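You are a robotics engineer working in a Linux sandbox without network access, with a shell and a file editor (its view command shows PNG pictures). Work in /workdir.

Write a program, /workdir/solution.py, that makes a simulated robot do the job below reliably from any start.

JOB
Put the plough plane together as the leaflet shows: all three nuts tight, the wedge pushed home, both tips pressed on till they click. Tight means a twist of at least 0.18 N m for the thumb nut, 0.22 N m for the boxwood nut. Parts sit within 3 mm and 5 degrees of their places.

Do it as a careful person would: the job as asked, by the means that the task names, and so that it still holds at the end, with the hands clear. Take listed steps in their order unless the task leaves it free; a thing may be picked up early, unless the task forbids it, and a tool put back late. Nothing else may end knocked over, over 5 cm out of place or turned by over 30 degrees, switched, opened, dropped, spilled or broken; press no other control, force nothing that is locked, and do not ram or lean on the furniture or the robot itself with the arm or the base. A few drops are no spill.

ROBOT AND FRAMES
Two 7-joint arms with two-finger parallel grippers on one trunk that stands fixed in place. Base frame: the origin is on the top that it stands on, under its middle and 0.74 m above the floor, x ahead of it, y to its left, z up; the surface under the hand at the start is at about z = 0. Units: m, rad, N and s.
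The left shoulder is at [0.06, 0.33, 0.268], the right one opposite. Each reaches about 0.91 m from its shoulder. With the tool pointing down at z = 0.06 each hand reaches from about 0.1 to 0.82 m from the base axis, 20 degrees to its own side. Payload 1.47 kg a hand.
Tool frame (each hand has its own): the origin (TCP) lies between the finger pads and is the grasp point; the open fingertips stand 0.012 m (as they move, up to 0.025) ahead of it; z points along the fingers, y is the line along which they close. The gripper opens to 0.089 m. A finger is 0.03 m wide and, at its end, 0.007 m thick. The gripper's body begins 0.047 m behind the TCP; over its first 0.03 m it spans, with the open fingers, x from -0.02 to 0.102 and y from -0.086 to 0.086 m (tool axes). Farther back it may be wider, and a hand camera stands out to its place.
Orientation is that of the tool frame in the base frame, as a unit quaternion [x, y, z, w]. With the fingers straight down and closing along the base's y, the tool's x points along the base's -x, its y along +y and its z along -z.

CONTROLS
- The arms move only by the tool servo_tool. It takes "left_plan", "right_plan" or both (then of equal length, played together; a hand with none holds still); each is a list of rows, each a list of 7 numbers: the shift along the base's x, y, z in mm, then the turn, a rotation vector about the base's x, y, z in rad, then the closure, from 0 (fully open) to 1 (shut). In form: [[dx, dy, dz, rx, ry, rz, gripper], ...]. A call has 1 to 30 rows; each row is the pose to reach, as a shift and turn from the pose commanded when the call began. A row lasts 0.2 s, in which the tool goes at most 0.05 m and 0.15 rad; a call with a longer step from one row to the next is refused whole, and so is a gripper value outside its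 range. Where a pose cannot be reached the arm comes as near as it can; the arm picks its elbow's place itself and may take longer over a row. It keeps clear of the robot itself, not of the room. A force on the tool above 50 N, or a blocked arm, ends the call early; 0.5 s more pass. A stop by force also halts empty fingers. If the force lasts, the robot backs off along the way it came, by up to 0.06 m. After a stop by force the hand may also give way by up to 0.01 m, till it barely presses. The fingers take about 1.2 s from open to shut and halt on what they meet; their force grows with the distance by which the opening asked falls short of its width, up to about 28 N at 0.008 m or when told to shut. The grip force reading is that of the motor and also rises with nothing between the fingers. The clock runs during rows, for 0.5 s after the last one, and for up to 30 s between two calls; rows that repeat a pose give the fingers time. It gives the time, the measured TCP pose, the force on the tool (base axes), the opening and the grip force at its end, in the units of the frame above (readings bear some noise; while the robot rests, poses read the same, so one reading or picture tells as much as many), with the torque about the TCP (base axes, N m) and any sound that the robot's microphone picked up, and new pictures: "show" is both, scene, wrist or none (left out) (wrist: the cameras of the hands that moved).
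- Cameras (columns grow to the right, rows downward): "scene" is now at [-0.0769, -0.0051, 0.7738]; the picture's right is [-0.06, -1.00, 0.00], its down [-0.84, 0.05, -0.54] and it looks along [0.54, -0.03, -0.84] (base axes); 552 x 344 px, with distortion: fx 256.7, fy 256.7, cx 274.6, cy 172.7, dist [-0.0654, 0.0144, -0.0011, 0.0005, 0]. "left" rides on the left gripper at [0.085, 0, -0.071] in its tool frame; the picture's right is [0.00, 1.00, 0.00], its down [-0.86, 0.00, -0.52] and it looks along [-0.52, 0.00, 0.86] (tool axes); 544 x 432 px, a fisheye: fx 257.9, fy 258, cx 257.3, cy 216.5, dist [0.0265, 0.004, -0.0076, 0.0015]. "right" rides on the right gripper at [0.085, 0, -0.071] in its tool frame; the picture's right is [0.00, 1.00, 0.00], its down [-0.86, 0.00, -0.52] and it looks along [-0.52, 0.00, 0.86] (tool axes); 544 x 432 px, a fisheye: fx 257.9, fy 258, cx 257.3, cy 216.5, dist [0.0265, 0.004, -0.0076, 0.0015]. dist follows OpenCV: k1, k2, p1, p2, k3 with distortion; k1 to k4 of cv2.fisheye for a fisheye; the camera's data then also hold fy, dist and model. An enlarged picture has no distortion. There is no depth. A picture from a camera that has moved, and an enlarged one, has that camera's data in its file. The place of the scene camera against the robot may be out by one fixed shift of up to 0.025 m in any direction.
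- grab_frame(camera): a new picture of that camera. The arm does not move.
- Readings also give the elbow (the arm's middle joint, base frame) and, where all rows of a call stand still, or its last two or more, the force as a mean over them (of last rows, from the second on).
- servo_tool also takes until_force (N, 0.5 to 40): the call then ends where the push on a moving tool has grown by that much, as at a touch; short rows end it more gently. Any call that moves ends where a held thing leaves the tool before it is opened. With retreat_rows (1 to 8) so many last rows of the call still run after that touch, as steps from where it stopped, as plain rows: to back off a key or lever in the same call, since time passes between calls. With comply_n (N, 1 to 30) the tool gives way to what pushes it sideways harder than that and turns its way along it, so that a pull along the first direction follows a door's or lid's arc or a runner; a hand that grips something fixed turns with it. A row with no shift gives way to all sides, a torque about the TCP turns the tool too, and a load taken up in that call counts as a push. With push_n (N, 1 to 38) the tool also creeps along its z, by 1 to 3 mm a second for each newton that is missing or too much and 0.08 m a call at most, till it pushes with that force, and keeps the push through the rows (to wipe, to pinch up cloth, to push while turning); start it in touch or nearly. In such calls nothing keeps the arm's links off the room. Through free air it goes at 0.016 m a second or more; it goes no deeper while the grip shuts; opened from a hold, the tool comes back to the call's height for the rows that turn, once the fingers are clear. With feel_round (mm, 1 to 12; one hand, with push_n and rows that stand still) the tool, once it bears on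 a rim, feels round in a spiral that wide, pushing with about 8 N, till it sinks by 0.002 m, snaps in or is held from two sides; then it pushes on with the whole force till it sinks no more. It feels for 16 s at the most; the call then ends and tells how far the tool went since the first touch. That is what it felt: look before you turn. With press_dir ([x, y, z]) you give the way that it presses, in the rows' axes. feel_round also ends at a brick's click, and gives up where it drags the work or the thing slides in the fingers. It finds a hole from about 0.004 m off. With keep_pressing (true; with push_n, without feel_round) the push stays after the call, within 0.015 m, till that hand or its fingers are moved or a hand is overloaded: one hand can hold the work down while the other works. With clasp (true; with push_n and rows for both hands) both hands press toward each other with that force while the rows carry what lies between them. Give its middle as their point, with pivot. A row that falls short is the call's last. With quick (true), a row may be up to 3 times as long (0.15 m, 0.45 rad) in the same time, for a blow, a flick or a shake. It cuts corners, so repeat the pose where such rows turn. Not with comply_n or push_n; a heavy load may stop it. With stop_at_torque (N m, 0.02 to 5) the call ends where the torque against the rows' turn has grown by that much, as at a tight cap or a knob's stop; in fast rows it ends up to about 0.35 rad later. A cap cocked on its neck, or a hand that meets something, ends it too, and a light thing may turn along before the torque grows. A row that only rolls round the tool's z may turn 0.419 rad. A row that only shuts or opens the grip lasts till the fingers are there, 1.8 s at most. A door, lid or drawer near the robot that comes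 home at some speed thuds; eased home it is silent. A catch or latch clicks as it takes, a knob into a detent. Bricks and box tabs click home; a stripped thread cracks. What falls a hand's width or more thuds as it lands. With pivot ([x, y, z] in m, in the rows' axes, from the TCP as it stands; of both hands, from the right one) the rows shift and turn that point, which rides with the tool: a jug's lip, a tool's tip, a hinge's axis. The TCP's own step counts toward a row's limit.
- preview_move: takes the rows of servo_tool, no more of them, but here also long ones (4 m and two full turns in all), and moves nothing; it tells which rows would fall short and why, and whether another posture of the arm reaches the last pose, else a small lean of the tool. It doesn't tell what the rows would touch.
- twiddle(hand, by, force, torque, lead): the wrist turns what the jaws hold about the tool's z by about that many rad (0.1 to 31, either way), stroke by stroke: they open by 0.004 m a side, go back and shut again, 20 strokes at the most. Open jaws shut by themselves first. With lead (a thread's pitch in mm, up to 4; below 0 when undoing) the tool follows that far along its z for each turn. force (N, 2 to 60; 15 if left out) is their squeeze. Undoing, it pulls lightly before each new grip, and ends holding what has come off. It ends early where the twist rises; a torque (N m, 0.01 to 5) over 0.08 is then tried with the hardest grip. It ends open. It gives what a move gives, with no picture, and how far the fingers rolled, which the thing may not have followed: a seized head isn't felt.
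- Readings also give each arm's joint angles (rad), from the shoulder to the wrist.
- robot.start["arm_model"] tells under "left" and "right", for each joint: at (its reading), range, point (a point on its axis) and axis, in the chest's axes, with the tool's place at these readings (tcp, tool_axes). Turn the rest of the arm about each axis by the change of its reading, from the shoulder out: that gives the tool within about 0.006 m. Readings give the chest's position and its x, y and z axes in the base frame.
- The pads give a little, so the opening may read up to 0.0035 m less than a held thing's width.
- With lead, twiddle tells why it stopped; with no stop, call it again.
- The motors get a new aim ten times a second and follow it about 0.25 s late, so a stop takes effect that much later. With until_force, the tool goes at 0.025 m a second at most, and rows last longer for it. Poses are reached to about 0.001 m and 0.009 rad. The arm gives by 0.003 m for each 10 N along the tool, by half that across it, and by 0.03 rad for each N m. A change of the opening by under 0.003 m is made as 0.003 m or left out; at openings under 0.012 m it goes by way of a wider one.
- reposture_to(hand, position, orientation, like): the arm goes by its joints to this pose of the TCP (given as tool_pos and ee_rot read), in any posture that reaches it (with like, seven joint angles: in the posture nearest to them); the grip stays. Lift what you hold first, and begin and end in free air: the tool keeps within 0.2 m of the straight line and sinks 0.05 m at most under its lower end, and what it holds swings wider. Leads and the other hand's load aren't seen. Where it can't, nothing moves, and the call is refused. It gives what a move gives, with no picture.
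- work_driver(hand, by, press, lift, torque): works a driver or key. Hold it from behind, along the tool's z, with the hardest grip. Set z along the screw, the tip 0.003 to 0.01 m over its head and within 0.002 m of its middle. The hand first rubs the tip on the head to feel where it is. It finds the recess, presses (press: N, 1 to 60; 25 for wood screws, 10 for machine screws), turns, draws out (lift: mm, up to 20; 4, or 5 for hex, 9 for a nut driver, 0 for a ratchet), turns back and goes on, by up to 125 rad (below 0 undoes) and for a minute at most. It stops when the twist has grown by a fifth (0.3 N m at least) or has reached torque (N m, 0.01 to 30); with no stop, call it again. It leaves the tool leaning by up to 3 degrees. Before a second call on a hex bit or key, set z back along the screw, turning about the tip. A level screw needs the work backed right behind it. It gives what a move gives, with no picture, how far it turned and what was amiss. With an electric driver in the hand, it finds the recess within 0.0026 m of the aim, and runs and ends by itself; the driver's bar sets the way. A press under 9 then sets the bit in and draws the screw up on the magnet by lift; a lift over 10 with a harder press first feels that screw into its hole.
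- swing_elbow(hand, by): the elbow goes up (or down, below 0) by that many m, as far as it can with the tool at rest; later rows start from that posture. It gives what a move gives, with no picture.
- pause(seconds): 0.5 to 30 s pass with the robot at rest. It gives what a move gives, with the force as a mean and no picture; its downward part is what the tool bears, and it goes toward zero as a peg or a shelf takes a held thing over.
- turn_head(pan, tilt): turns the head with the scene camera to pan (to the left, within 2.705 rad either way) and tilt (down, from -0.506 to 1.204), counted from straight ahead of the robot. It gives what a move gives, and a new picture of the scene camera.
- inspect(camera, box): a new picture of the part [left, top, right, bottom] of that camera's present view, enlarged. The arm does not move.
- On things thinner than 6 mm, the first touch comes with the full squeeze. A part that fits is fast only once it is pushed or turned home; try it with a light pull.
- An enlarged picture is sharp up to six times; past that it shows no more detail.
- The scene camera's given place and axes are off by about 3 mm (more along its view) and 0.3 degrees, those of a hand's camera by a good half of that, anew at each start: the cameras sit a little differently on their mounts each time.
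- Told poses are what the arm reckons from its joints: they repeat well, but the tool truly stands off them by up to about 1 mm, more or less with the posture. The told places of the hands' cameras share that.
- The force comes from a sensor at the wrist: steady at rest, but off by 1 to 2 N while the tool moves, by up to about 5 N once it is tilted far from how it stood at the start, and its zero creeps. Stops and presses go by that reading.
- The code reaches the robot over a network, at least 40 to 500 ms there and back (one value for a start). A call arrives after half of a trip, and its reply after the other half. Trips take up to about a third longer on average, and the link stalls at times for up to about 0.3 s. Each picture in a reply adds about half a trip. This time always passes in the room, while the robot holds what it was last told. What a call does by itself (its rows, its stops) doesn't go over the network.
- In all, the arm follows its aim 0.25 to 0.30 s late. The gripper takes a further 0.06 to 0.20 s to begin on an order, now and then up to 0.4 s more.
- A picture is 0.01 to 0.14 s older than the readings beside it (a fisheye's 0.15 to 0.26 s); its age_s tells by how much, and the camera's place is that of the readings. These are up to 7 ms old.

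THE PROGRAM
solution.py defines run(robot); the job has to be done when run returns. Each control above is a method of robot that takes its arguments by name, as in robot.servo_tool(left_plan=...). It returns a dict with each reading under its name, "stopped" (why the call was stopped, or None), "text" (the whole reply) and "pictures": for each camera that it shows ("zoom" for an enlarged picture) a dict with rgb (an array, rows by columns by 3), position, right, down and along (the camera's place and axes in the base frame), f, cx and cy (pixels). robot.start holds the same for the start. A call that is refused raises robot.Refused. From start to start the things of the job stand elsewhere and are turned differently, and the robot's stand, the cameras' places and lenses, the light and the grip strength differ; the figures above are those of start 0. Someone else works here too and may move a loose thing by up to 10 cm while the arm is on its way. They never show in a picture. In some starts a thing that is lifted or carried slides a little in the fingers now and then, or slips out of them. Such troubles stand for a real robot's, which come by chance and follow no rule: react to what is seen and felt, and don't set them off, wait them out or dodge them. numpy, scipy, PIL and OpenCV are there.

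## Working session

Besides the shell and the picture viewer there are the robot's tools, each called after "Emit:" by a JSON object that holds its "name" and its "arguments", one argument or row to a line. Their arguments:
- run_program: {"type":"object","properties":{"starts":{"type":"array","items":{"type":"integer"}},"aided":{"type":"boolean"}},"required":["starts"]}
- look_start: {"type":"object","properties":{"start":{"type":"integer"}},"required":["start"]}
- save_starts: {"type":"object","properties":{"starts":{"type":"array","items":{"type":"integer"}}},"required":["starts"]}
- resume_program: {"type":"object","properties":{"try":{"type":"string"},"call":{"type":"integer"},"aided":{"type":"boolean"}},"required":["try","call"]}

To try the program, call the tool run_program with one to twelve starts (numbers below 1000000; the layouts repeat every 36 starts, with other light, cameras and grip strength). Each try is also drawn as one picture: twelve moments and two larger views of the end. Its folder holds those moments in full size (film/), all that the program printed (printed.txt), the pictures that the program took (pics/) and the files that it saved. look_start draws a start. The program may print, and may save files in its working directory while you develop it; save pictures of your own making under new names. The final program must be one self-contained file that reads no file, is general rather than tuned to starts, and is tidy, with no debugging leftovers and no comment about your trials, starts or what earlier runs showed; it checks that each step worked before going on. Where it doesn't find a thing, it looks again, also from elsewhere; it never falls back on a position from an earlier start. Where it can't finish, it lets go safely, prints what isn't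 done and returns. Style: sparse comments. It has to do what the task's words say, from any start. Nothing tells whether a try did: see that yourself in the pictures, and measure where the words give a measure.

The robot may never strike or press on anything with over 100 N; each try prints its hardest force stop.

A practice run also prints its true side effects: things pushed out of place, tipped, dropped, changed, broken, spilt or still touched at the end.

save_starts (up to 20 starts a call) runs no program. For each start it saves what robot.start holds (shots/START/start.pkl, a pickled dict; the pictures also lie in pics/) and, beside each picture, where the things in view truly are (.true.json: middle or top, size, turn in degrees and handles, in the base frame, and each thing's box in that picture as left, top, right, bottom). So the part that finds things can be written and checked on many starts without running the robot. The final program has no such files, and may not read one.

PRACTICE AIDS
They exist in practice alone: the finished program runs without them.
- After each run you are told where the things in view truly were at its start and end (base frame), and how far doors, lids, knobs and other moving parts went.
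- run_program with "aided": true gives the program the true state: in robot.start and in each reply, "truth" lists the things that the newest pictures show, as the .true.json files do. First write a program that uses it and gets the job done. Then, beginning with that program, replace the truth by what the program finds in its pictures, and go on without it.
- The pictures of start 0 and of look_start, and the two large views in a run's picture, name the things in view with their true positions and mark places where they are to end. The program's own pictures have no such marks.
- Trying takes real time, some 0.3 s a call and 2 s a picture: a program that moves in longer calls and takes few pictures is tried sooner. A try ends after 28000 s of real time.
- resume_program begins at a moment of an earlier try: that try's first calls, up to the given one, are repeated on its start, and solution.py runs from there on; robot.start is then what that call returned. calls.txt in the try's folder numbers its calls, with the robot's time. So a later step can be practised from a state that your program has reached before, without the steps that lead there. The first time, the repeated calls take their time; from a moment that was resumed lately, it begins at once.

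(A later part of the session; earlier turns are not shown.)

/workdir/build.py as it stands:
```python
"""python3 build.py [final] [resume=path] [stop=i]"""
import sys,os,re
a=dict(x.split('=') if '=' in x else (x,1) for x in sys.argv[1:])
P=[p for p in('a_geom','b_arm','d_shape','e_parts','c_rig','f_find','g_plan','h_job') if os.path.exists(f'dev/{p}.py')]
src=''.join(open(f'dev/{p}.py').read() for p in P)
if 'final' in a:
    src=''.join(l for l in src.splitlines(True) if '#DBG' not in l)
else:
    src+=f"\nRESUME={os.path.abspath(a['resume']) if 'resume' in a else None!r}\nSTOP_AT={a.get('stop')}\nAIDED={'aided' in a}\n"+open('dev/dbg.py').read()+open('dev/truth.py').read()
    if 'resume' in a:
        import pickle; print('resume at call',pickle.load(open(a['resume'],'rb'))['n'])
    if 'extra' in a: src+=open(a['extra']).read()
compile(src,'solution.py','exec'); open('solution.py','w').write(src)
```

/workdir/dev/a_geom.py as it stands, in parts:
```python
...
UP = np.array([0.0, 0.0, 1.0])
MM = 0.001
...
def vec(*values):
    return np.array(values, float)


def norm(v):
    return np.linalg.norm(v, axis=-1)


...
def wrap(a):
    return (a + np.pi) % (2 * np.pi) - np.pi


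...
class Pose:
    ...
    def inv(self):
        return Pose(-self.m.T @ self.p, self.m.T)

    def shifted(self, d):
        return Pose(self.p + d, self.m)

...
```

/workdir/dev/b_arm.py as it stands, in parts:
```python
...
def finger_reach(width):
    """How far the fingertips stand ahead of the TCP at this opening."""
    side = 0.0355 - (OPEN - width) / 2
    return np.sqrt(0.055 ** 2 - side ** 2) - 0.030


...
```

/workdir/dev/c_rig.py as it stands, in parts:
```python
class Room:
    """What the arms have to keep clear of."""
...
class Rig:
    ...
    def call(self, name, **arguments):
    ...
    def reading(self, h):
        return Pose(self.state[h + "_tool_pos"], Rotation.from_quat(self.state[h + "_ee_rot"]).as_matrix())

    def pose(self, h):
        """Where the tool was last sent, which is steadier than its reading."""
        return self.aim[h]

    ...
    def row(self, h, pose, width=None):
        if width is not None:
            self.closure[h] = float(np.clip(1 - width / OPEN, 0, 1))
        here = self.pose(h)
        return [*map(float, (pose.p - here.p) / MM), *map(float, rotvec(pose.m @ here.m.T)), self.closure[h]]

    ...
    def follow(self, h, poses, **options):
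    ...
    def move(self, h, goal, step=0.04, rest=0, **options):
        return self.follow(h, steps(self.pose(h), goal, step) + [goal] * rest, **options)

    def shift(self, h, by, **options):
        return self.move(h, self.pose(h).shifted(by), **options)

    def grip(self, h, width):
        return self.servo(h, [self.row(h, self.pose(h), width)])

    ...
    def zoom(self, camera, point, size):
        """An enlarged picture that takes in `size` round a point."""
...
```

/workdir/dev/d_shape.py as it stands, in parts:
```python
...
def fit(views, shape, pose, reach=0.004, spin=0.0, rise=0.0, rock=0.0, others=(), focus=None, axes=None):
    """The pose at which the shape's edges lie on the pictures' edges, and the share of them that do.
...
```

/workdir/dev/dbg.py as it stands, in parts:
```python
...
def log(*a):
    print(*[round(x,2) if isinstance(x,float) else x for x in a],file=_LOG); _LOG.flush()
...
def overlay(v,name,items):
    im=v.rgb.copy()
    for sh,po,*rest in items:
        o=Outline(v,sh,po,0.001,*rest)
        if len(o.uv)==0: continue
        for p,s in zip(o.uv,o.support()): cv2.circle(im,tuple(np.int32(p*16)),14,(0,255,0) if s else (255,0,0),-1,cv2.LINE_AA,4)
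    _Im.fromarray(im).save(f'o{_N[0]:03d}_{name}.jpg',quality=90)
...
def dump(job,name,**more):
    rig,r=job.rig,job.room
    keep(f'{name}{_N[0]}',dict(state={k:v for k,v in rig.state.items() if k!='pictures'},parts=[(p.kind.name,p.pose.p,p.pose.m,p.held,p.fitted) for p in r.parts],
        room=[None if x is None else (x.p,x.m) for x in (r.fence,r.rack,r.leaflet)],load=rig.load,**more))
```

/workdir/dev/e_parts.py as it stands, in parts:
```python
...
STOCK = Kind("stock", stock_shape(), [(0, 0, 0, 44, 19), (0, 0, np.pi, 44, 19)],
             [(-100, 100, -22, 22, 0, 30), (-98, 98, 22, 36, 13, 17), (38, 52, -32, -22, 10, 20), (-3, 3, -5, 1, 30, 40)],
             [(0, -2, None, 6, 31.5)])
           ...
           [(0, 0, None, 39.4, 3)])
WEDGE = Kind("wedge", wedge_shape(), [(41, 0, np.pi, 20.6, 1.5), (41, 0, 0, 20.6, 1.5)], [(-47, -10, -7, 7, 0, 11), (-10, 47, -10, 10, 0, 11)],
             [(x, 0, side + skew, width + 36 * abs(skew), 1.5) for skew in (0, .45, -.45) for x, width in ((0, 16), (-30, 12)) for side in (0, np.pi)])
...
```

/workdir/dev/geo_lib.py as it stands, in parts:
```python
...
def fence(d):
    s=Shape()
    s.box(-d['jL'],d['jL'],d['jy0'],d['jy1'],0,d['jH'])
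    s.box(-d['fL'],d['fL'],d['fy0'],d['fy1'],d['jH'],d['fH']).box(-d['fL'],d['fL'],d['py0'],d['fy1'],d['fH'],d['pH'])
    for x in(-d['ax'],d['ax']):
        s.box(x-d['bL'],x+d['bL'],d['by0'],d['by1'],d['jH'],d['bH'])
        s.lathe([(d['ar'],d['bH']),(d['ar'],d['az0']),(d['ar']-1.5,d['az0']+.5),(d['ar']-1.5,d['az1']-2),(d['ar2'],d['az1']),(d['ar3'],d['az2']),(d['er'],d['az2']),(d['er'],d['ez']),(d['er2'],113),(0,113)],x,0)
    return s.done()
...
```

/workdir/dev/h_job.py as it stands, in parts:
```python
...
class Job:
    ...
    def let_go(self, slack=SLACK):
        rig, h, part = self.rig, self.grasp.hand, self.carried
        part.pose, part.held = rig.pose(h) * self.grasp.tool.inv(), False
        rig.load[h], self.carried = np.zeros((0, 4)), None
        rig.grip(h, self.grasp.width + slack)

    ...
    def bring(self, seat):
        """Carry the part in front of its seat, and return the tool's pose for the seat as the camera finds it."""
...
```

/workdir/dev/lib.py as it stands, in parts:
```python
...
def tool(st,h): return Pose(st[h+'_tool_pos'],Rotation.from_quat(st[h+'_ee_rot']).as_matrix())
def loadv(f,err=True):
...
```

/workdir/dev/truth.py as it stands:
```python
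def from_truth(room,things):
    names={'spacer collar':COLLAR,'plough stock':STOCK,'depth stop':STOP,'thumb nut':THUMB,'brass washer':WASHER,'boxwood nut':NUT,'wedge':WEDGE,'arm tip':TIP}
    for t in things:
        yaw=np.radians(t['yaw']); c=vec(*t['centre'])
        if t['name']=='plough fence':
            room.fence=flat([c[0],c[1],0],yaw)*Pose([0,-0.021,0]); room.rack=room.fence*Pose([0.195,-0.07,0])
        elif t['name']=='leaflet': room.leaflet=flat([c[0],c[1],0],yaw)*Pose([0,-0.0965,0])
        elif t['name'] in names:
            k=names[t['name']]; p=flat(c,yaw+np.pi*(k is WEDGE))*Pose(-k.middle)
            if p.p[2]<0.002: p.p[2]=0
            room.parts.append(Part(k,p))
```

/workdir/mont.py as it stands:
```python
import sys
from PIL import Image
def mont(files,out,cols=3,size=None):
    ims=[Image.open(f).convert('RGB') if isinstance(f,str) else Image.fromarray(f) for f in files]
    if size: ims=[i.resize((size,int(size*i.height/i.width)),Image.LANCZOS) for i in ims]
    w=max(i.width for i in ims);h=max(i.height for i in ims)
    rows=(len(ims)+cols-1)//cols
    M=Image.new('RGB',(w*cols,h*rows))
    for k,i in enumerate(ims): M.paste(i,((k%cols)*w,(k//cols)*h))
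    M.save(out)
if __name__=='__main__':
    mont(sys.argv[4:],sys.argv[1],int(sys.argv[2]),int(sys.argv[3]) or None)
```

```bash
cd /workdir
python3 - <<'E'
import pickle,numpy as np
d=pickle.load(open('runs/016_start19/ck4.pkl','rb')); d['misc'][2]['left']=d['misc'][2]['left']+np.array([.0007,0,-.0022]); d['i']=9; pickle.dump(d,open('runs/016_start19/ck9b.pkl','wb'))
E
cat > /tmp/x2.py <<'E'

def push_in(self,seat):
    rig,h=self.rig,self.grasp.hand
    goal=self.bring(seat); way=self.room.fence.m@seat.way; tool=self.grasp.tool
    def look(tag):
        v=rig.zoom(h,self.room.fence([0.035,-0.025,0.065]),0.13)
        po,s=fit([v],WEDGE.shape,rig.pose(h)*tool.inv() if self.carried else self.room.fence*seat.pose,0.008,0.05,rise=0.001,others=[(STOCK.shape,self.seats[2].part.pose)])
        log(tag,(self.room.fence*seat.pose).inv()(po.p)/MM,np.degrees(wrap(po.yaw-(self.room.fence*seat.pose).yaw)),s); overlay(v,tag,[(WEDGE.shape,po,[(STOCK.shape,self.seats[2].part.pose)]),(STOCK.shape,self.seats[2].part.pose)])
    rig.move(h,goal.shifted(way*(seat.depth+0.008)),0.01)
    for dz in (0,0.0008,-0.0008,0.0016,-0.0016):
        rig.move(h,goal.shifted(way*(seat.depth+0.006)+UP*dz),0.01)
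        r=rig.move(h,goal.shifted(way*0.014+UP*dz),0.005,until_force=5)
        left=(rig.pose(h).p-goal.p)@way; log('left',left/MM)
        if left<0.04: break
    look('in')
    self.let_go(0.006)
    rig.shift(h,UP*0.02)
    here=rig.pose(h); part=self.room.fence*seat.pose
    rig.move(h,here.shifted(way*0.035)); rig.grip(h,0)
    push=Pose(part([0.047+0.015,0,-0.004])+UP*finger_reach(0),here.m)
    rig.move(h,push.shifted(way*(left+0.008)))
    for f in (5,10,15,20,28):
        r=rig.move(h,push.shifted(-way*0.04),0.004,until_force=f)
        log('f',f,'left',(rig.reading(h).p-push.p)@way/MM)
        rig.shift(h,way*0.004)
        look('push')
    rig.shift(h,way*0.01); rig.shift(h,UP*0.06)
def press_on(self,seat):
    rig,h=self.rig,self.grasp.hand
    goal=self.bring(seat)
    rig.move(h,goal.shifted(UP*(seat.depth+0.004)),0.01)
    for f in (4,10,18,28):
        r=rig.move(h,goal.shifted(-UP*0.03),0.003,until_force=f)
        log('f',f,'above goal',(rig.reading(h).p-goal.p)/MM)
        if 'click' in r['text']: break
    rig.move(h,rig.pose(h).shifted(UP*0.003),rest=2)
    rig.shift(h,-UP*0.002)
    self.let_go(); rig.shift(h,UP*0.04)
Job.push_in=push_in; Job.press_on=press_on
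E
python3 build.py stop=12 resume=runs/016_start19/ck9b.pkl extra=/tmp/x2.py
```

```text
resume at call 56
```

Emit:
{"name": "resume_program", "arguments": {
  "try": "016_start19",
  "call": 56,
  "aided": true
}}

```text
start 19: the program crashed; ended at 124 s after 9 calls; force stops 0; side effects: none; picture: runs/021_start19/film.png
truly, at the start (base frame, m): plough stock middle [0.724, 0.016, 0.02], turned 119.0 degrees; wedge middle [0.701, -0.189, 0.006], turned -59.0 degrees; depth stop middle [0.149, 0.118, 0.009], turned 153.0 degrees; spacer collar middle [0.596, -0.186, 0.006], turned -88.0 degrees; brass washer middle [0.305, 0.035, 0.019], turned -180.0 degrees; spacer collar middle [0.448, 0.1, 0.006], turned 91.0 degrees; brass washer middle [0.25, 0.035, 0.019], turned 180.0 degrees; thumb nut middle [0.263, -0.162, 0.008], turned 12.0 degrees; boxwood nut middle [0.363, -0.195, 0.008], turned 126.0 degrees; arm tip middle [0.272, -0.093, 0.009], turned -116.0 degrees; boxwood nut middle [0.377, 0.048, 0.008], turned 18.0 degrees; arm tip middle [0.457, -0.145, 0.009], turned -22.0 degrees; leaflet middle [0.459, -0.373, 0.133], turned 180.0 degrees; plough fence middle [0.5, -0.056, 0.061], turned 180.0 degrees
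truly, at the end (base frame, m): plough stock middle [0.501, -0.035, 0.07], turned 180.0 degrees; wedge middle [0.779, -0.159, 0.006], turned -26.0 degrees; depth stop middle [0.501, -0.037, 0.086], turned 180.0 degrees; brass washer middle [0.305, 0.035, 0.019], turned -180.0 degrees; spacer collar middle [0.561, -0.035, 0.044], turned 90.0 degrees; brass washer middle [0.25, 0.035, 0.019], turned 180.0 degrees; thumb nut middle [0.263, -0.162, 0.008], turned 12.0 degrees; boxwood nut middle [0.363, -0.195, 0.008], turned 126.0 degrees; arm tip middle [0.272, -0.093, 0.009], turned -116.0 degrees; boxwood nut middle [0.377, 0.048, 0.008], turned 18.0 degrees; arm tip middle [0.457, -0.145, 0.009], turned -22.0 degrees; plough fence middle [0.501, -0.056, 0.061], turned 180.0 degrees; leaflet middle [0.459, -0.373, 0.133], turned 180.0 degrees
Traceback (most recent call last):
  File "solution.py", line 1171, in run
    Job(robot).run()
    ~~~~~~~~~~~~~~^^
  File "solution.py", line 1167, in run
    self.fit_part(seat)
    ~~~~~~~~~~~~~^^^^^^
  File "solution.py", line 1157, in fit_part
    self.take(part, [g for _, g in options])
    ~~~~~~~~~^^^^^^^^^^^^^^^^^^^^^^^^^^^^^^^
  File "solution.py", line 1035, in take
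    self.close_look(h, part)
    ~~~~~~~~~~~~~~~^^^^^^^^^
  File "solution.py", line 1005, in close_look
    raise Failed(f"the {kind.name} is not where it was")
<run_path>.Failed: the wedge is not where it was
```

```bash
cd /workdir; cut -c1-400 $(ls -d runs/* | tail -1)/log.txt | sed 's/the force on the tool changed by as much as was asked; the commanded pose now lies on the row.s line, as far along as the tool got/FORCE/'
```

```text
checkpoint 9 after call 56
== fit wedge [ 0.70 -0.19  0.00] [(np.float64(1.06), 'right', 0), (np.float64(1.2), 'left', 0.3)]
  #57 t112.7 r8 servo left_plan=17 p[0.3566,0.5333,0.3586] F[0.7,-0.1,-0.3] T[0.01,0.09,0.0] w0.0129 g0.1
  #58 t114.2 r10 servo right_plan=1 p[0.42,-0.3297,0.3577] F[0.2,0.3,-0.2] T[-0.05,0.03,0.0] w0.0888 g0.1
  #59 t117.3 r14 repos like=[0.277,0.763,0.0,1.395,0.0,0.984,1.307] p[0.6803,-0.1534,0.0714] F[-0.1,0.0,-0.1] T[0.01,-0.02,0.0] w0.0888 g0.2
  #60 t118.4 r16 servo right_plan=1 p[0.6795,-0.1546,0.0724] F[0.0,0.1,-0.1] T[-0.02,-0.01,0.0] w0.0888 g0.1
  #61 t119.5 r17 servo right_plan=1 p[0.6794,-0.1545,0.072] F[0.0,0.2,-0.1] T[-0.03,-0.01,0.0] w0.0888 g0.1
calib right [ 3.15  0.16 -1.55] 0.99
  #64 t122.8 r24 servo right_plan=1 p[0.6794,-0.1545,0.072] F[0.1,0.2,-0.1] T[-0.02,0.02,0.0] w0.0281 g0.0
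look wedge [ 8.00  0.59 -0.00] -1.88 0.05
```

```bash
cd /workdir && cat >> /tmp/x2.py <<'E'
def fit_part(self,seat,_old=Job.fit_part):
    try: _old(self,seat)
    except Failed as e:
        log('FAILED',e)
        if 'not where' not in str(e) or seat.part: raise
        r=Room(); from_truth(r,self.rig.call('grab_frame',camera='scene')['truth']+self.rig.call('grab_frame',camera='right')['truth'])
        for p in self.room.parts:
            if p.kind is seat.kind and not p.fitted: p.pose=min((q for q in r.parts if q.kind is p.kind),key=lambda q:norm(q.pose.p-p.pose.p)).pose
        _old(self,seat)
Job.fit_part=fit_part
E
python3 build.py stop=12 resume=runs/016_start19/ck9b.pkl extra=/tmp/x2.py
```

```text
resume at call 56
```

Emit:
{"name": "resume_program", "arguments": {
  "try": "016_start19",
  "call": 56,
  "aided": true
}}

```text
start 19: the program crashed; ended at 187 s after 50 calls; force stops 0; side effects: none; picture: runs/022_start19/film.png
truly, at the start (base frame, m): plough stock middle [0.724, 0.016, 0.02], turned 119.0 degrees; wedge middle [0.701, -0.189, 0.006], turned -59.0 degrees; depth stop middle [0.149, 0.118, 0.009], turned 153.0 degrees; spacer collar middle [0.596, -0.186, 0.006], turned -88.0 degrees; brass washer middle [0.305, 0.035, 0.019], turned -180.0 degrees; spacer collar middle [0.448, 0.1, 0.006], turned 91.0 degrees; brass washer middle [0.25, 0.035, 0.019], turned 180.0 degrees; thumb nut middle [0.263, -0.162, 0.008], turned 12.0 degrees; boxwood nut middle [0.363, -0.195, 0.008], turned 126.0 degrees; arm tip middle [0.272, -0.093, 0.009], turned -116.0 degrees; boxwood nut middle [0.377, 0.048, 0.008], turned 18.0 degrees; arm tip middle [0.457, -0.145, 0.009], turned -22.0 degrees; leaflet middle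 [0.459, -0.373, 0.133], turned 180.0 degrees; plough fence middle [0.5, -0.056, 0.061], turned 180.0 degrees
truly, at the end (base frame, m): plough stock middle [0.501, -0.036, 0.07], turned -180.0 degrees; wedge middle [0.474, 0.036, 0.006], turned 7.0 degrees; depth stop middle [0.501, -0.039, 0.086], turned -180.0 degrees; brass washer middle [0.305, 0.035, 0.019], turned -180.0 degrees; brass washer middle [0.25, 0.035, 0.019], turned 180.0 degrees; thumb nut middle [0.263, -0.162, 0.008], turned 12.0 degrees; boxwood nut middle [0.363, -0.195, 0.008], turned 126.0 degrees; arm tip middle [0.272, -0.093, 0.009], turned -116.0 degrees; boxwood nut middle [0.377, 0.048, 0.008], turned 18.0 degrees; arm tip middle [0.457, -0.145, 0.009], turned -22.0 degrees; plough fence middle [0.501, -0.057, 0.061], turned 180.0 degrees; leaflet middle [0.459, -0.373, 0.133], turned 180.0 degrees
Traceback (most recent call last):
  File "solution.py", line 1289, in fit_part
    try: _old(self,seat)
         ~~~~^^^^^^^^^^^
  File "solution.py", line 1157, in fit_part
    self.take(part, [g for _, g in options])
    ~~~~~~~~~^^^^^^^^^^^^^^^^^^^^^^^^^^^^^^^
  File "solution.py", line 1035, in take
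    self.close_look(h, part)
    ~~~~~~~~~~~~~~~^^^^^^^^^
  File "solution.py", line 1005, in close_look
    raise Failed(f"the {kind.name} is not where it was")
<run_path>.Failed: the wedge is not where it was

During handling of the above exception, another exception occurred:

Traceback (most recent call last):
  File "solution.py", line 1171, in run
    Job(robot).run()
    ~~~~~~~~~~~~~~^^
  File "solution.py", line 1167, in run
    self.fit_part(seat)
    ~~~~~~~~~~~~~^^^^^^
  File "solution.py", line 1296, in fit_part
    _old(self,seat)
    ~~~~^^^^^^^^^^^
  File "solution.py", line 1160, in fit_part
    self.close_look(self.grasp.hand, part, 0.003)
    ~~~~~~~~~~~~~~~^^^^^^^^^^^^^^^^^^^^^^^^^^^^^^
  File "solution.py", line 1005, in close_look
    raise Failed(f"the {kind.name} is not where it was")
<run_path>.Failed: the wedge is not where it was
```

```bash
cd /workdir && cat > lg.sh <<'E'
#!/bin/bash
d=${1:-$(ls -d runs/* | tail -1)}
sed 's/the force on the tool changed by as much as was asked; the commanded pose now lies on the row.s line, as far along as the tool got/FORCE/; s/the torque grew by the amount asked; the commanded pose is now the measured one/TORQUE/; s/_plan=/=/; s/np.float64//g' $d/log.txt | cut -c1-${W:-260}
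E
chmod +x lg.sh; ./lg.sh
```

```text
checkpoint 9 after call 56
== fit wedge [ 0.70 -0.19  0.00] [((1.06), 'right', 0), ((1.2), 'left', 0.3)]
  #57 t112.8 r8 servo left=17 p[0.3571,0.5331,0.3579] F[0.3,0.0,-0.1] T[-0.01,0.04,0.0] w0.0129 g0.1
  #58 t114.5 r10 servo right=1 p[0.42,-0.3297,0.3577] F[0.5,0.2,-0.2] T[-0.03,0.07,0.0] w0.0888 g0.1
  #59 t117.6 r15 repos like=[0.277,0.763,0.0,1.395,0.0,0.984,1.307] p[0.6802,-0.1536,0.0709] F[-0.1,-0.2,0.1] T[0.04,-0.03,0.0] w0.0888 g0.2
  #60 t118.7 r16 servo right=1 p[0.6802,-0.1539,0.0714] F[0.2,-0.2,0.1] T[0.03,0.02,0.01] w0.0888 g0.1
  #61 t119.8 r18 servo right=1 p[0.6802,-0.1539,0.0713] F[0.2,0.0,0.0] T[0.0,0.02,0.0] w0.0888 g0.1
calib right [ 3.11  0.16 -1.59] 0.99
  #64 t123.2 r24 servo right=1 p[0.6798,-0.1543,0.0726] F[0.0,0.3,-0.1] T[-0.03,0.0,0.0] w0.0288 g0.2
look wedge [ 7.45  0.20 -0.00] -2.2 0.07
FAILED the wedge is not where it was
  #66 tNone r28 grab_ camera=scene  taken
  #67 tNone r31 grab_ camera=right  taken
== fit wedge [ 0.78 -0.16  0.00] [((0.86), 'right', 0), ((1.1), 'right', 0.15)]
  #68 t127.7 r34 servo right=7 p[0.7416,-0.1418,0.0706] F[0.3,-0.1,-0.5] T[0.0,0.04,0.0] w0.0288 g0.0
look wedge [0.28 1.21 0.00] -0.31 0.87
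  #70 t131.2 r40 servo right=6 until_force=6 p[0.7413,-0.1404,0.0261] F[0.2,0.2,0.0] T[-0.02,0.02,0.01] w0.0288 g0.0
  #71 t132.7 r43 servo right=1 p[0.7415,-0.1402,0.027] F[0.7,0.0,0.6] T[0.0,0.02,0.01] w0.0207 g22.0
  #72 t136.8 r50 servo right=15 p[0.3946,0.077,0.0862] F[0.4,0.0,-0.3] T[0.01,0.07,0.0] w0.0207 g21.9
held [ 1.35  0.23 -0.07] 0.1 0.8 free [ 0.10  0.06 -0.93] [-0.08  1.45 -0.00]
target [ 1.34  0.81 -0.00] 0.78
  #74 t139.0 r55 servo right=2 p[0.4058,0.067,0.086] F[0.2,-0.1,-0.6] T[0.03,0.03,0.0] w0.0207 g22.2
  #75 t140.1 r57 servo right=1 p[0.4071,0.0644,0.0856] F[0.3,-0.3,-0.3] T[0.05,0.05,0.0] w0.0207 g22.3
  #76 t141.9 r61 servo right=11 until_force=5 p[0.4142,0.0576,0.0858] F[0.5,-0.3,-0.4] T[0.04,0.06,0.0] w0.0207 g21.8 stopped in row 4 (right hand): FORCE
left 57.77
  #77 t143.2 r63 servo right=2 p[0.4073,0.0659,0.0867] F[0.5,0.0,-0.2] T[0.01,0.07,0.0] w0.0207 g22.0
  #78 t145.5 r68 servo right=11 until_force=5 p[0.4197,0.0502,0.0869] F[-0.2,0.4,-0.1] T[0.04,0.07,-0.01] w0.0207 g22.1 stopped in row 7 (right hand): FORCE
left 48.57
  #79 t146.8 r71 servo right=2 p[0.4086,0.0659,0.0844] F[0.3,0.2,-0.1] T[-0.02,0.05,0.0] w0.0207 g22.3
  #80 t149.0 r76 servo right=11 until_force=5 p[0.4211,0.0509,0.0848] F[0.5,0.0,-0.1] T[0.0,0.07,-0.01] w0.0205 g21.8 stopped in row 6 (right hand): FORCE
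left 48.19
  #81 t150.3 r78 servo right=2 p[0.4075,0.0666,0.0879] F[0.5,0.2,-0.3] T[-0.03,0.08,0.0] w0.0205 g22.0
  #82 t153.2 r85 servo right=11 until_force=5 p[0.4308,0.0392,0.088] F[-0.1,0.4,0.0] T[0.03,0.03,0.02] w0.0205 g21.3 stopped in row 10 (right hand): FORCE
left 33.0
in [36.12 -4.57  1.55] 2.29 0.24
  #84 t155.8 r92 servo right=1 p[0.4308,0.0391,0.087] F[0.3,0.0,-0.1] T[0.01,0.04,0.0] w0.0265 g0.1
  #85 t157.1 r94 servo right=1 p[0.4304,0.0397,0.1075] F[0.0,-0.1,0.0] T[0.02,0.0,0.0] w0.0265 g0.1
  #86 t158.2 r95 servo right=1 p[0.4081,0.0657,0.107] F[0.6,0.2,0.1] T[-0.04,0.09,0.0] w0.0265 g0.1
  #87 t159.9 r97 servo right=1 p[0.4078,0.0661,0.1072] F[0.0,0.0,-0.2] T[0.01,0.0,0.0] w0.0 g17.8
  #88 t161.1 r98 servo right=1 p[0.4105,0.0601,0.0792] F[0.5,-0.1,0.0] T[0.01,0.06,0.0] w0.0 g17.6
  #89 t165.9 r106 servo right=21 until_force=5 p[0.4526,0.0092,0.079] F[-0.2,0.6,-0.2] T[0.01,0.02,0.0] w0.0 g17.9 stopped in row 20 (right hand): FORCE
f 5 left -23.88
  #90 t167.1 r110 servo right=1 p[0.4506,0.0123,0.0793] F[0.6,-0.1,-0.1] T[0.02,0.08,0.0] w0.0 g17.9
push [-4.90  1.97 -0.13] 3.47 0.19
  #92 t169.6 r117 servo right=5 until_force=10 p[0.4525,0.0093,0.0793] F[-0.5,1.4,0.3] T[0.04,0.03,-0.01] w0.0 g17.8 stopped in row 5 (right hand): FORCE
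f 10 left -23.74
  #93 t170.8 r121 servo right=1 p[0.4505,0.012,0.079] F[0.3,0.1,-0.2] T[-0.01,0.05,0.0] w0.0 g17.9
push [-4.74  2.20 -0.54] 3.35 0.24
  #95 t173.5 r129 servo right=5 until_force=15 p[0.4518,0.0089,0.0797] F[-1.0,0.9,0.4] T[-0.05,0.03,-0.01] w0.0 g17.5 stopped in row 5 (right hand): FORCE
f 15 left -23.59
  #96 t174.7 r132 servo right=1 p[0.4503,0.0119,0.0786] F[0.3,0.1,0.1] T[0.0,0.04,0.0] w0.0 g18.3
push [-5.67  3.37 -0.30] 2.61 0.15
  #98 t177.6 r141 servo right=5 until_force=20 p[0.4522,0.0088,0.0804] F[-0.1,0.7,-0.2] T[0.03,0.08,-0.01] w0.0 g17.9 stopped in row 5 (right hand): FORCE
f 20 left -23.92
  #99 t178.8 r144 servo right=1 p[0.4501,0.0115,0.0791] F[0.4,0.0,-0.1] T[0.0,0.05,0.0] w0.0 g17.5
push [-3.65  3.54 -1.01] 1.35 0.12
  #101 t181.4 r151 servo right=5 until_force=28 p[0.4526,0.0087,0.0797] F[-14.2,13.0,1.4] T[0.17,0.15,-0.19] w0.0 g18.1
f 28 left -24.26
  #102 t182.5 r156 servo right=1 p[0.4526,0.0087,0.0797] F[-9.8,9.9,0.9] T[0.12,0.16,-0.13] w0.0 g18.0
push [-0.34  2.65 -0.37] 1.47 0.46
  #104 t184.4 r165 servo right=1 p[0.4526,0.009,0.0794] F[-1.2,2.2,-0.7] T[0.02,-0.01,-0.01] w0.0 g17.9
  #105 t185.7 r169 servo right=2 p[0.454,0.0074,0.1397] F[0.0,0.1,-0.8] T[-0.02,0.0,-0.01] w0.0 g17.4
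look wedge [ 5.70  1.55 -0.00] 9.58 0.05
```

```bash
cd /workdir && ls runs/022_start19/*.jpg && python3 mont.py /tmp/m.png 2 640 runs/022_start19/o073_bring.jpg runs/022_start19/o083_in.jpg
```

```text
runs/022_start19/o065_look.jpg
runs/022_start19/o069_look.jpg
runs/022_start19/o073_bring.jpg
runs/022_start19/o083_in.jpg
runs/022_start19/o091_push.jpg
runs/022_start19/o094_push.jpg
runs/022_start19/o097_push.jpg
runs/022_start19/o100_push.jpg
runs/022_start19/o103_push.jpg
runs/022_start19/o106_look.jpg
```

View /tmp/m.png

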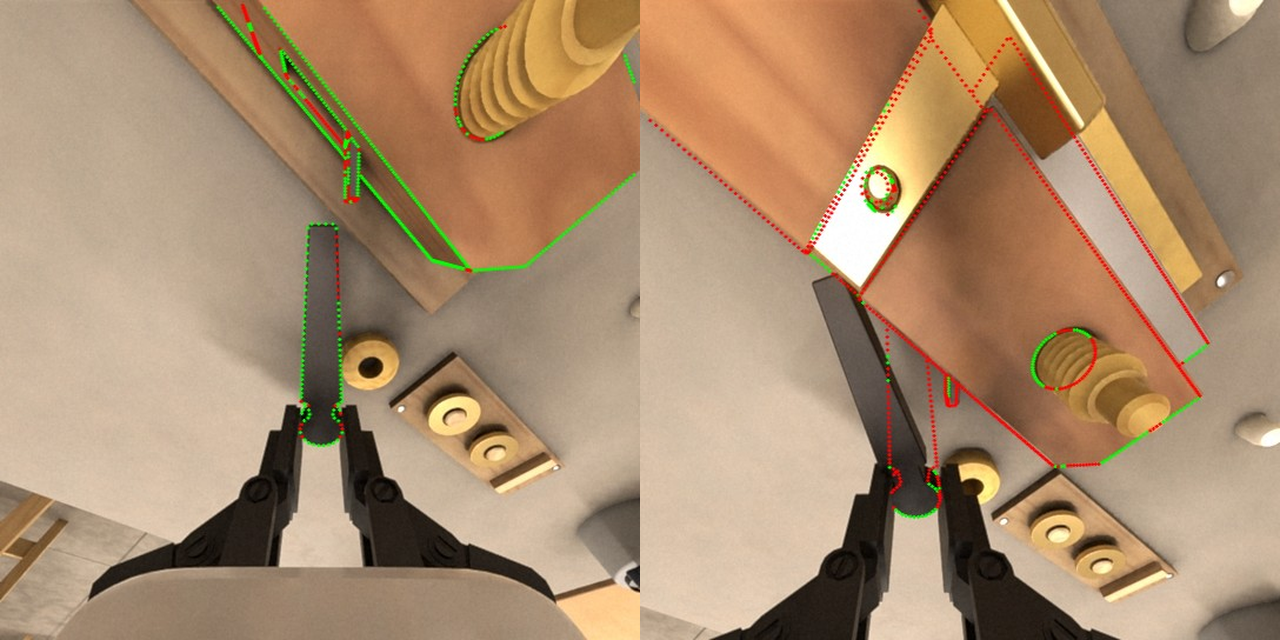

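```bash
cd /workdir && python3 - <<'E'
p='dev/e_parts.py'; s=open(p).read()
s=s.replace("[(41, 0, np.pi, 20.6, 1.5), (41, 0, 0, 20.6, 1.5)]","[(28, 0, np.pi, 20.6, 1.5), (28, 0, 0, 20.6, 1.5)]")
open(p,'w').write(s)
s=open('/tmp/x2.py').read()
a=s.index("    for dz in (0,0.0008"); b=s.index("    look('in')")
s=s[:a]+'''    good=[]
    for dz in np.arange(0.0025,-0.0026,-0.0005):
        rig.follow(h,[goal.shifted(way*(seat.depth+0.005)+UP*(dz+0.003)),goal.shifted(way*(seat.depth+0.004)+UP*dz)])
        r=rig.move(h,goal.shifted(way*0.050+UP*dz),0.003,until_force=3)
        left=(rig.pose(h).p-goal.p)@way; log('dz',dz/MM,'left',left/MM,'z',(rig.reading(h).p-goal.p)[2]/MM)
        if left<0.052: good.append(dz)
        rig.shift(h,way*(seat.depth+0.004-left))
    look('out')
    dz=np.mean(good)
    rig.follow(h,[goal.shifted(way*(seat.depth+0.005)+UP*(dz+0.003)),goal.shifted(way*(seat.depth+0.004)+UP*dz)])
    r=rig.move(h,goal.shifted(way*0.018+UP*dz),0.005,until_force=6)
    left=(rig.pose(h).p-goal.p)@way; log('left',left/MM)
'''+s[b:]
open('/tmp/x2.py','w').write(s)
E
python3 build.py stop=12 resume=runs/016_start19/ck9b.pkl extra=/tmp/x2.py
```

```text
resume at call 56
```

Emit:
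{"name": "resume_program", "arguments": {
  "try": "016_start19",
  "call": 56,
  "aided": true
}}

```text
start 19: the program crashed; ended at 231 s after 76 calls; force stops 0; side effects: none; picture: runs/023_start19/film.png
truly, at the start (base frame, m): plough stock middle [0.724, 0.016, 0.02], turned 119.0 degrees; wedge middle [0.701, -0.189, 0.006], turned -59.0 degrees; depth stop middle [0.149, 0.118, 0.009], turned 153.0 degrees; spacer collar middle [0.596, -0.186, 0.006], turned -88.0 degrees; brass washer middle [0.305, 0.035, 0.019], turned -180.0 degrees; spacer collar middle [0.448, 0.1, 0.006], turned 91.0 degrees; brass washer middle [0.25, 0.035, 0.019], turned 180.0 degrees; thumb nut middle [0.263, -0.162, 0.008], turned 12.0 degrees; boxwood nut middle [0.363, -0.195, 0.008], turned 126.0 degrees; arm tip middle [0.272, -0.093, 0.009], turned -116.0 degrees; boxwood nut middle [0.377, 0.048, 0.008], turned 18.0 degrees; arm tip middle [0.457, -0.145, 0.009], turned -22.0 degrees; leaflet middle [0.459, -0.373, 0.133], turned 180.0 degrees; plough fence middle [0.5, -0.056, 0.061], turned 180.0 degrees
truly, at the end (base frame, m): plough stock middle [0.501, -0.036, 0.07], turned -180.0 degrees; wedge middle [0.46, 0.037, 0.006], turned 34.0 degrees; depth stop middle [0.501, -0.039, 0.086], turned -180.0 degrees; brass washer middle [0.305, 0.035, 0.019], turned -180.0 degrees; brass washer middle [0.25, 0.035, 0.019], turned 180.0 degrees; thumb nut middle [0.263, -0.162, 0.008], turned 12.0 degrees; boxwood nut middle [0.363, -0.195, 0.008], turned 126.0 degrees; arm tip middle [0.272, -0.093, 0.009], turned -116.0 degrees; boxwood nut middle [0.377, 0.048, 0.008], turned 18.0 degrees; arm tip middle [0.457, -0.145, 0.009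], turned -22.0 degrees; plough fence middle [0.501, -0.057, 0.061], turned -180.0 degrees; leaflet middle [0.459, -0.373, 0.133], turned 180.0 degrees
Traceback (most recent call last):
  File "solution.py", line 1296, in fit_part
    try: _old(self,seat)
         ~~~~^^^^^^^^^^^
  File "solution.py", line 1157, in fit_part
    self.take(part, [g for _, g in options])
    ~~~~~~~~~^^^^^^^^^^^^^^^^^^^^^^^^^^^^^^^
  File "solution.py", line 1035, in take
    self.close_look(h, part)
    ~~~~~~~~~~~~~~~^^^^^^^^^
  File "solution.py", line 1005, in close_look
    raise Failed(f"the {kind.name} is not where it was")
<run_path>.Failed: the wedge is not where it was

During handling of the above exception, another exception occurred:

Traceback (most recent call last):
  File "solution.py", line 1171, in run
    Job(robot).run()
    ~~~~~~~~~~~~~~^^
  File "solution.py", line 1167, in run
    self.fit_part(seat)
    ~~~~~~~~~~~~~^^^^^^
  File "solution.py", line 1303, in fit_part
    _old(self,seat)
    ~~~~^^^^^^^^^^^
  File "solution.py", line 1160, in fit_part
    self.close_look(self.grasp.hand, part, 0.003)
    ~~~~~~~~~~~~~~~^^^^^^^^^^^^^^^^^^^^^^^^^^^^^^
  File "solution.py", line 1005, in close_look
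    raise Failed(f"the {kind.name} is not where it was")
<run_path>.Failed: the wedge is not where it was
```

```bash
cd /workdir; ./lg.sh | grep -v "servo right=[12] p\|servo left=[12] p" | tail -n +8
```

```text
  #64 tNone r29 grab_ camera=scene  taken
  #65 tNone r31 grab_ camera=right  taken
== fit wedge [ 0.78 -0.16  0.00] [((1.72), 'right', 0), ((2.35), 'right', 0)]
  #66 t131.1 r38 servo right=22 p[0.7433,-0.1423,0.0716] F[0.2,-0.1,0.1] T[0.01,0.02,0.0] w0.0288 g0.0
look wedge [ 0.46  1.62 -0.00] -0.28 0.86
  #68 t134.6 r44 servo right=6 until_force=6 p[0.7437,-0.1411,0.0259] F[0.2,0.0,0.1] T[0.01,0.02,0.0] w0.0288 g0.0
  #70 t140.3 r54 servo right=15 p[0.3955,0.0751,0.0856] F[0.2,0.4,-0.3] T[-0.04,0.04,0.01] w0.0207 g22.1
held [ 0.63 -0.23 -0.46] 0.03 0.82 free [ 0.01 -0.17 -0.23] [ 0.68 -0.22 -0.00]
target [ 1.81  1.09 -0.00] 0.78
  #74 t145.8 r66 servo right=6 until_force=3 p[0.4147,0.0573,0.0881] F[0.2,-0.1,-0.2] T[0.01,0.03,0.0] w0.0207 g22.0 stopped in row 5 (right hand): FORCE
dz 2.5 left 60.03 z 2.57
  #77 t150.2 r73 servo right=6 until_force=3 p[0.4161,0.0575,0.0879] F[0.8,0.5,-0.4] T[0.05,0.06,0.06] w0.0207 g22.0 stopped in row 5 (right hand): FORCE
dz 2.0 left 59.27 z 2.37
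  #80 t154.8 r81 servo right=6 until_force=3 p[0.4212,0.0498,0.086] F[0.3,0.2,-0.2] T[-0.03,0.04,0.0] w0.0207 g22.1
dz 1.5 left 50.0 z 0.47
  #83 t159.4 r89 servo right=6 until_force=3 p[0.4214,0.0496,0.086] F[0.3,0.1,-0.4] T[0.0,0.04,0.0] w0.0207 g21.7
dz 1.0 left 50.0 z 0.47
  #86 t164.0 r97 servo right=6 until_force=3 p[0.4211,0.0501,0.0848] F[0.2,0.0,-0.4] T[0.0,0.03,0.0] w0.0207 g21.9
dz 0.5 left 50.0 z -0.73
  #89 t168.6 r104 servo right=6 until_force=3 p[0.4212,0.0499,0.0847] F[-0.1,-0.2,-0.2] T[0.03,-0.03,0.0] w0.0207 g21.7
dz 0.0 left 50.0 z -0.83
  #92 t173.2 r113 servo right=6 until_force=3 p[0.4216,0.0491,0.0841] F[0.3,0.1,0.2] T[-0.01,0.04,0.0] w0.0207 g21.8
dz -0.5 left 50.0 z -1.43
  #95 t177.8 r123 servo right=6 until_force=3 p[0.4213,0.0498,0.0835] F[0.3,0.1,-0.2] T[-0.02,0.04,0.0] w0.0207 g21.8
dz -1.0 left 50.0 z -2.03
  #98 t182.4 r131 servo right=6 until_force=3 p[0.4214,0.0495,0.0831] F[0.5,0.2,-0.4] T[-0.03,0.08,0.0] w0.0207 g22.1
dz -1.5 left 50.0 z -2.43
  #101 t187.0 r137 servo right=6 until_force=3 p[0.4217,0.0495,0.0827] F[0.3,0.1,-0.4] T[-0.02,0.04,0.0] w0.0207 g21.6
dz -2.0 left 50.0 z -2.83
  #104 t191.6 r146 servo right=6 until_force=3 p[0.4216,0.0494,0.0825] F[0.2,0.0,-0.4] T[0.0,0.02,0.0] w0.0207 g22.0
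dz -2.5 left 50.0 z -3.03
out [58.93 -2.33 -2.57] -0.6 0.6
  #108 t197.1 r160 servo right=10 until_force=6 p[0.4215,0.0481,0.0854] F[-1.1,1.0,-0.5] T[0.03,0.08,-0.02] w0.0207 g21.5 stopped in row 6 (right hand): FORCE
left 48.61
in [49.91 -7.28  0.54] 8.34 0.84
  #115 t210.5 r183 servo right=25 until_force=5 p[0.4532,0.0097,0.0793] F[-0.3,0.7,-0.1] T[-0.01,0.02,0.0] w0.0 g18.0 stopped in row 24 (right hand): FORCE
f 5 left -23.89
push [-1.30  3.47 -2.76] 0.79 0.28
  #118 t214.3 r195 servo right=6 until_force=10 p[0.4529,0.0097,0.0796] F[-0.2,1.1,-0.8] T[-0.01,0.06,0.0] w0.0 g17.8 stopped in row 5 (right hand): FORCE
f 10 left -23.69
push [-4.55  2.61  0.14] 1.62 0.22
  #121 t218.2 r206 servo right=5 until_force=15 p[0.4527,0.0094,0.0799] F[-0.3,1.4,0.4] T[-0.04,0.04,-0.01] w0.0 g18.1 stopped in row 5 (right hand): FORCE
f 15 left -23.79
push [-4.51  2.24  0.22] 3.5 0.3
  #124 t222.4 r219 servo right=5 until_force=20 p[0.4526,0.0093,0.0796] F[-0.4,1.6,0.0] T[-0.03,0.01,0.0] w0.0 g18.1 stopped in row 5 (right hand): FORCE
f 20 left -23.8
push [-4.17  1.56 -0.38] 3.75 0.3
  #127 t226.2 r232 servo right=5 until_force=28 p[0.4526,0.0088,0.0805] F[-13.8,14.3,1.0] T[0.18,0.09,-0.19] w0.0 g18.4
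f 28 left -24.18
push [-7.32  2.84 -0.23] 2.06 0.13
look wedge [-3.18 -3.67 -0.00] -3.78 0.12
```

```bash
cd /workdir && python3 - <<'E'
exec(open('/workdir/dev/lib.py').read())
fs=sorted(glob.glob('runs/023_start19/v*.pkl')); print(fs)
mont([loadv(f).rgb for f in fs if f[-7:-4] in('071','106','109')],'/tmp/m.png',3,540)
E
```

```text
['runs/023_start19/v060.pkl', 'runs/023_start19/v061.pkl', 'runs/023_start19/v063.pkl', 'runs/023_start19/v067.pkl', 'runs/023_start19/v071.pkl', 'runs/023_start19/v106.pkl', 'runs/023_start19/v109.pkl', 'runs/023_start19/v117.pkl', 'runs/023_start19/v120.pkl', 'runs/023_start19/v123.pkl', 'runs/023_start19/v126.pkl', 'runs/023_start19/v129.pkl', 'runs/023_start19/v132.pkl']
```

View /tmp/m.png

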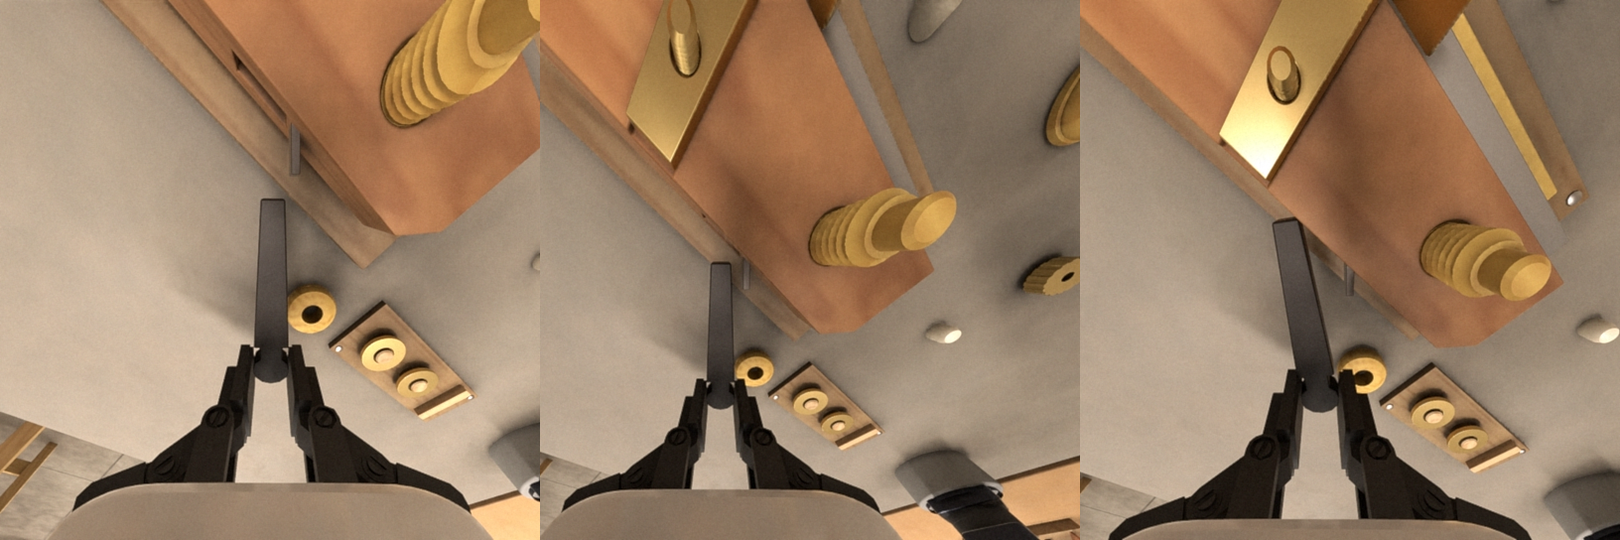

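```bash
cd /workdir && python3 - <<'E'
s=open('/tmp/x2.py').read()
a=s.index("    good=[]"); b=s.index("    look('in')")
s=s[:a]+'''    for dz in vec(0,-.8,.8,-1.6,1.6,-2.4,2.4)*MM:
        rig.follow(h,[goal.shifted(way*(seat.depth+0.005)+UP*(dz-0.003)),goal.shifted(way*(seat.depth+0.004)+UP*dz)])
        r=rig.move(h,goal.shifted(way*0.052+UP*dz),0.003,until_force=3)
        left=(rig.pose(h).p-goal.p)@way; log('dz',dz/MM,'left',left/MM,'z',(rig.reading(h).p-goal.p)[2]/MM)
        if left<0.054: break
        rig.shift(h,way*(seat.depth+0.004-left))
    r=rig.move(h,goal.shifted(way*0.018+UP*dz),0.005,until_force=6)
    left=(rig.pose(h).p-goal.p)@way; log('left',left/MM)
'''+s[b:]
s=s.replace("        if 'not where' not in str(e) or seat.part: raise","        if seat.part: return\n        if 'not where' not in str(e): raise").replace("        _old(self,seat)\nJob.fit","        fit_part(self,seat)\nJob.fit")
open('/tmp/x2.py','w').write(s)
E
python3 build.py stop=12 resume=runs/016_start19/ck9b.pkl extra=/tmp/x2.py
```

```text
resume at call 56
```

Emit:
{"name": "resume_program", "arguments": {
  "try": "016_start19",
  "call": 56,
  "aided": true
}}

```text
start 19: the program ran to its end; ended at 247 s after 79 calls; force stops 0; side effects: none; picture: runs/024_start19/film.png
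truly, at the start (base frame, m): plough stock middle [0.724, 0.016, 0.02], turned 119.0 degrees; wedge middle [0.701, -0.189, 0.006], turned -59.0 degrees; depth stop middle [0.149, 0.118, 0.009], turned 153.0 degrees; spacer collar middle [0.596, -0.186, 0.006], turned -88.0 degrees; brass washer middle [0.305, 0.035, 0.019], turned -180.0 degrees; spacer collar middle [0.448, 0.1, 0.006], turned 91.0 degrees; brass washer middle [0.25, 0.035, 0.019], turned 180.0 degrees; thumb nut middle [0.263, -0.162, 0.008], turned 12.0 degrees; boxwood nut middle [0.363, -0.195, 0.008], turned 126.0 degrees; arm tip middle [0.272, -0.093, 0.009], turned -116.0 degrees; boxwood nut middle [0.377, 0.048, 0.008], turned 18.0 degrees; arm tip middle [0.457, -0.145, 0.009], turned -22.0 degrees; leaflet middle [0.459, -0.373, 0.133], turned 180.0 degrees; plough fence middle [0.5, -0.056, 0.061], turned 180.0 degrees
truly, at the end (base frame, m): plough stock middle [0.5, -0.035, 0.07], turned 180.0 degrees; wedge middle [0.475, -0.014, 0.065], turned -50.0 degrees; depth stop middle [0.5, -0.037, 0.086], turned 180.0 degrees; brass washer middle [0.305, 0.035, 0.019], turned -180.0 degrees; brass washer middle [0.25, 0.035, 0.019], turned 180.0 degrees; thumb nut middle [0.263, -0.162, 0.008], turned 12.0 degrees; boxwood nut middle [0.363, -0.195, 0.008], turned 126.0 degrees; arm tip middle [0.439, -0.035, 0.113], turned -111.0 degrees; boxwood nut middle [0.377, 0.048, 0.008], turned 18.0 degrees; arm tip middle [0.559, -0.035, 0.113], turned -6.0 degrees; plough fence middle [0.499, -0.056, 0.061], turned 180.0 degrees; leaflet middle [0.459, -0.373, 0.133], turned 180.0 degrees
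```

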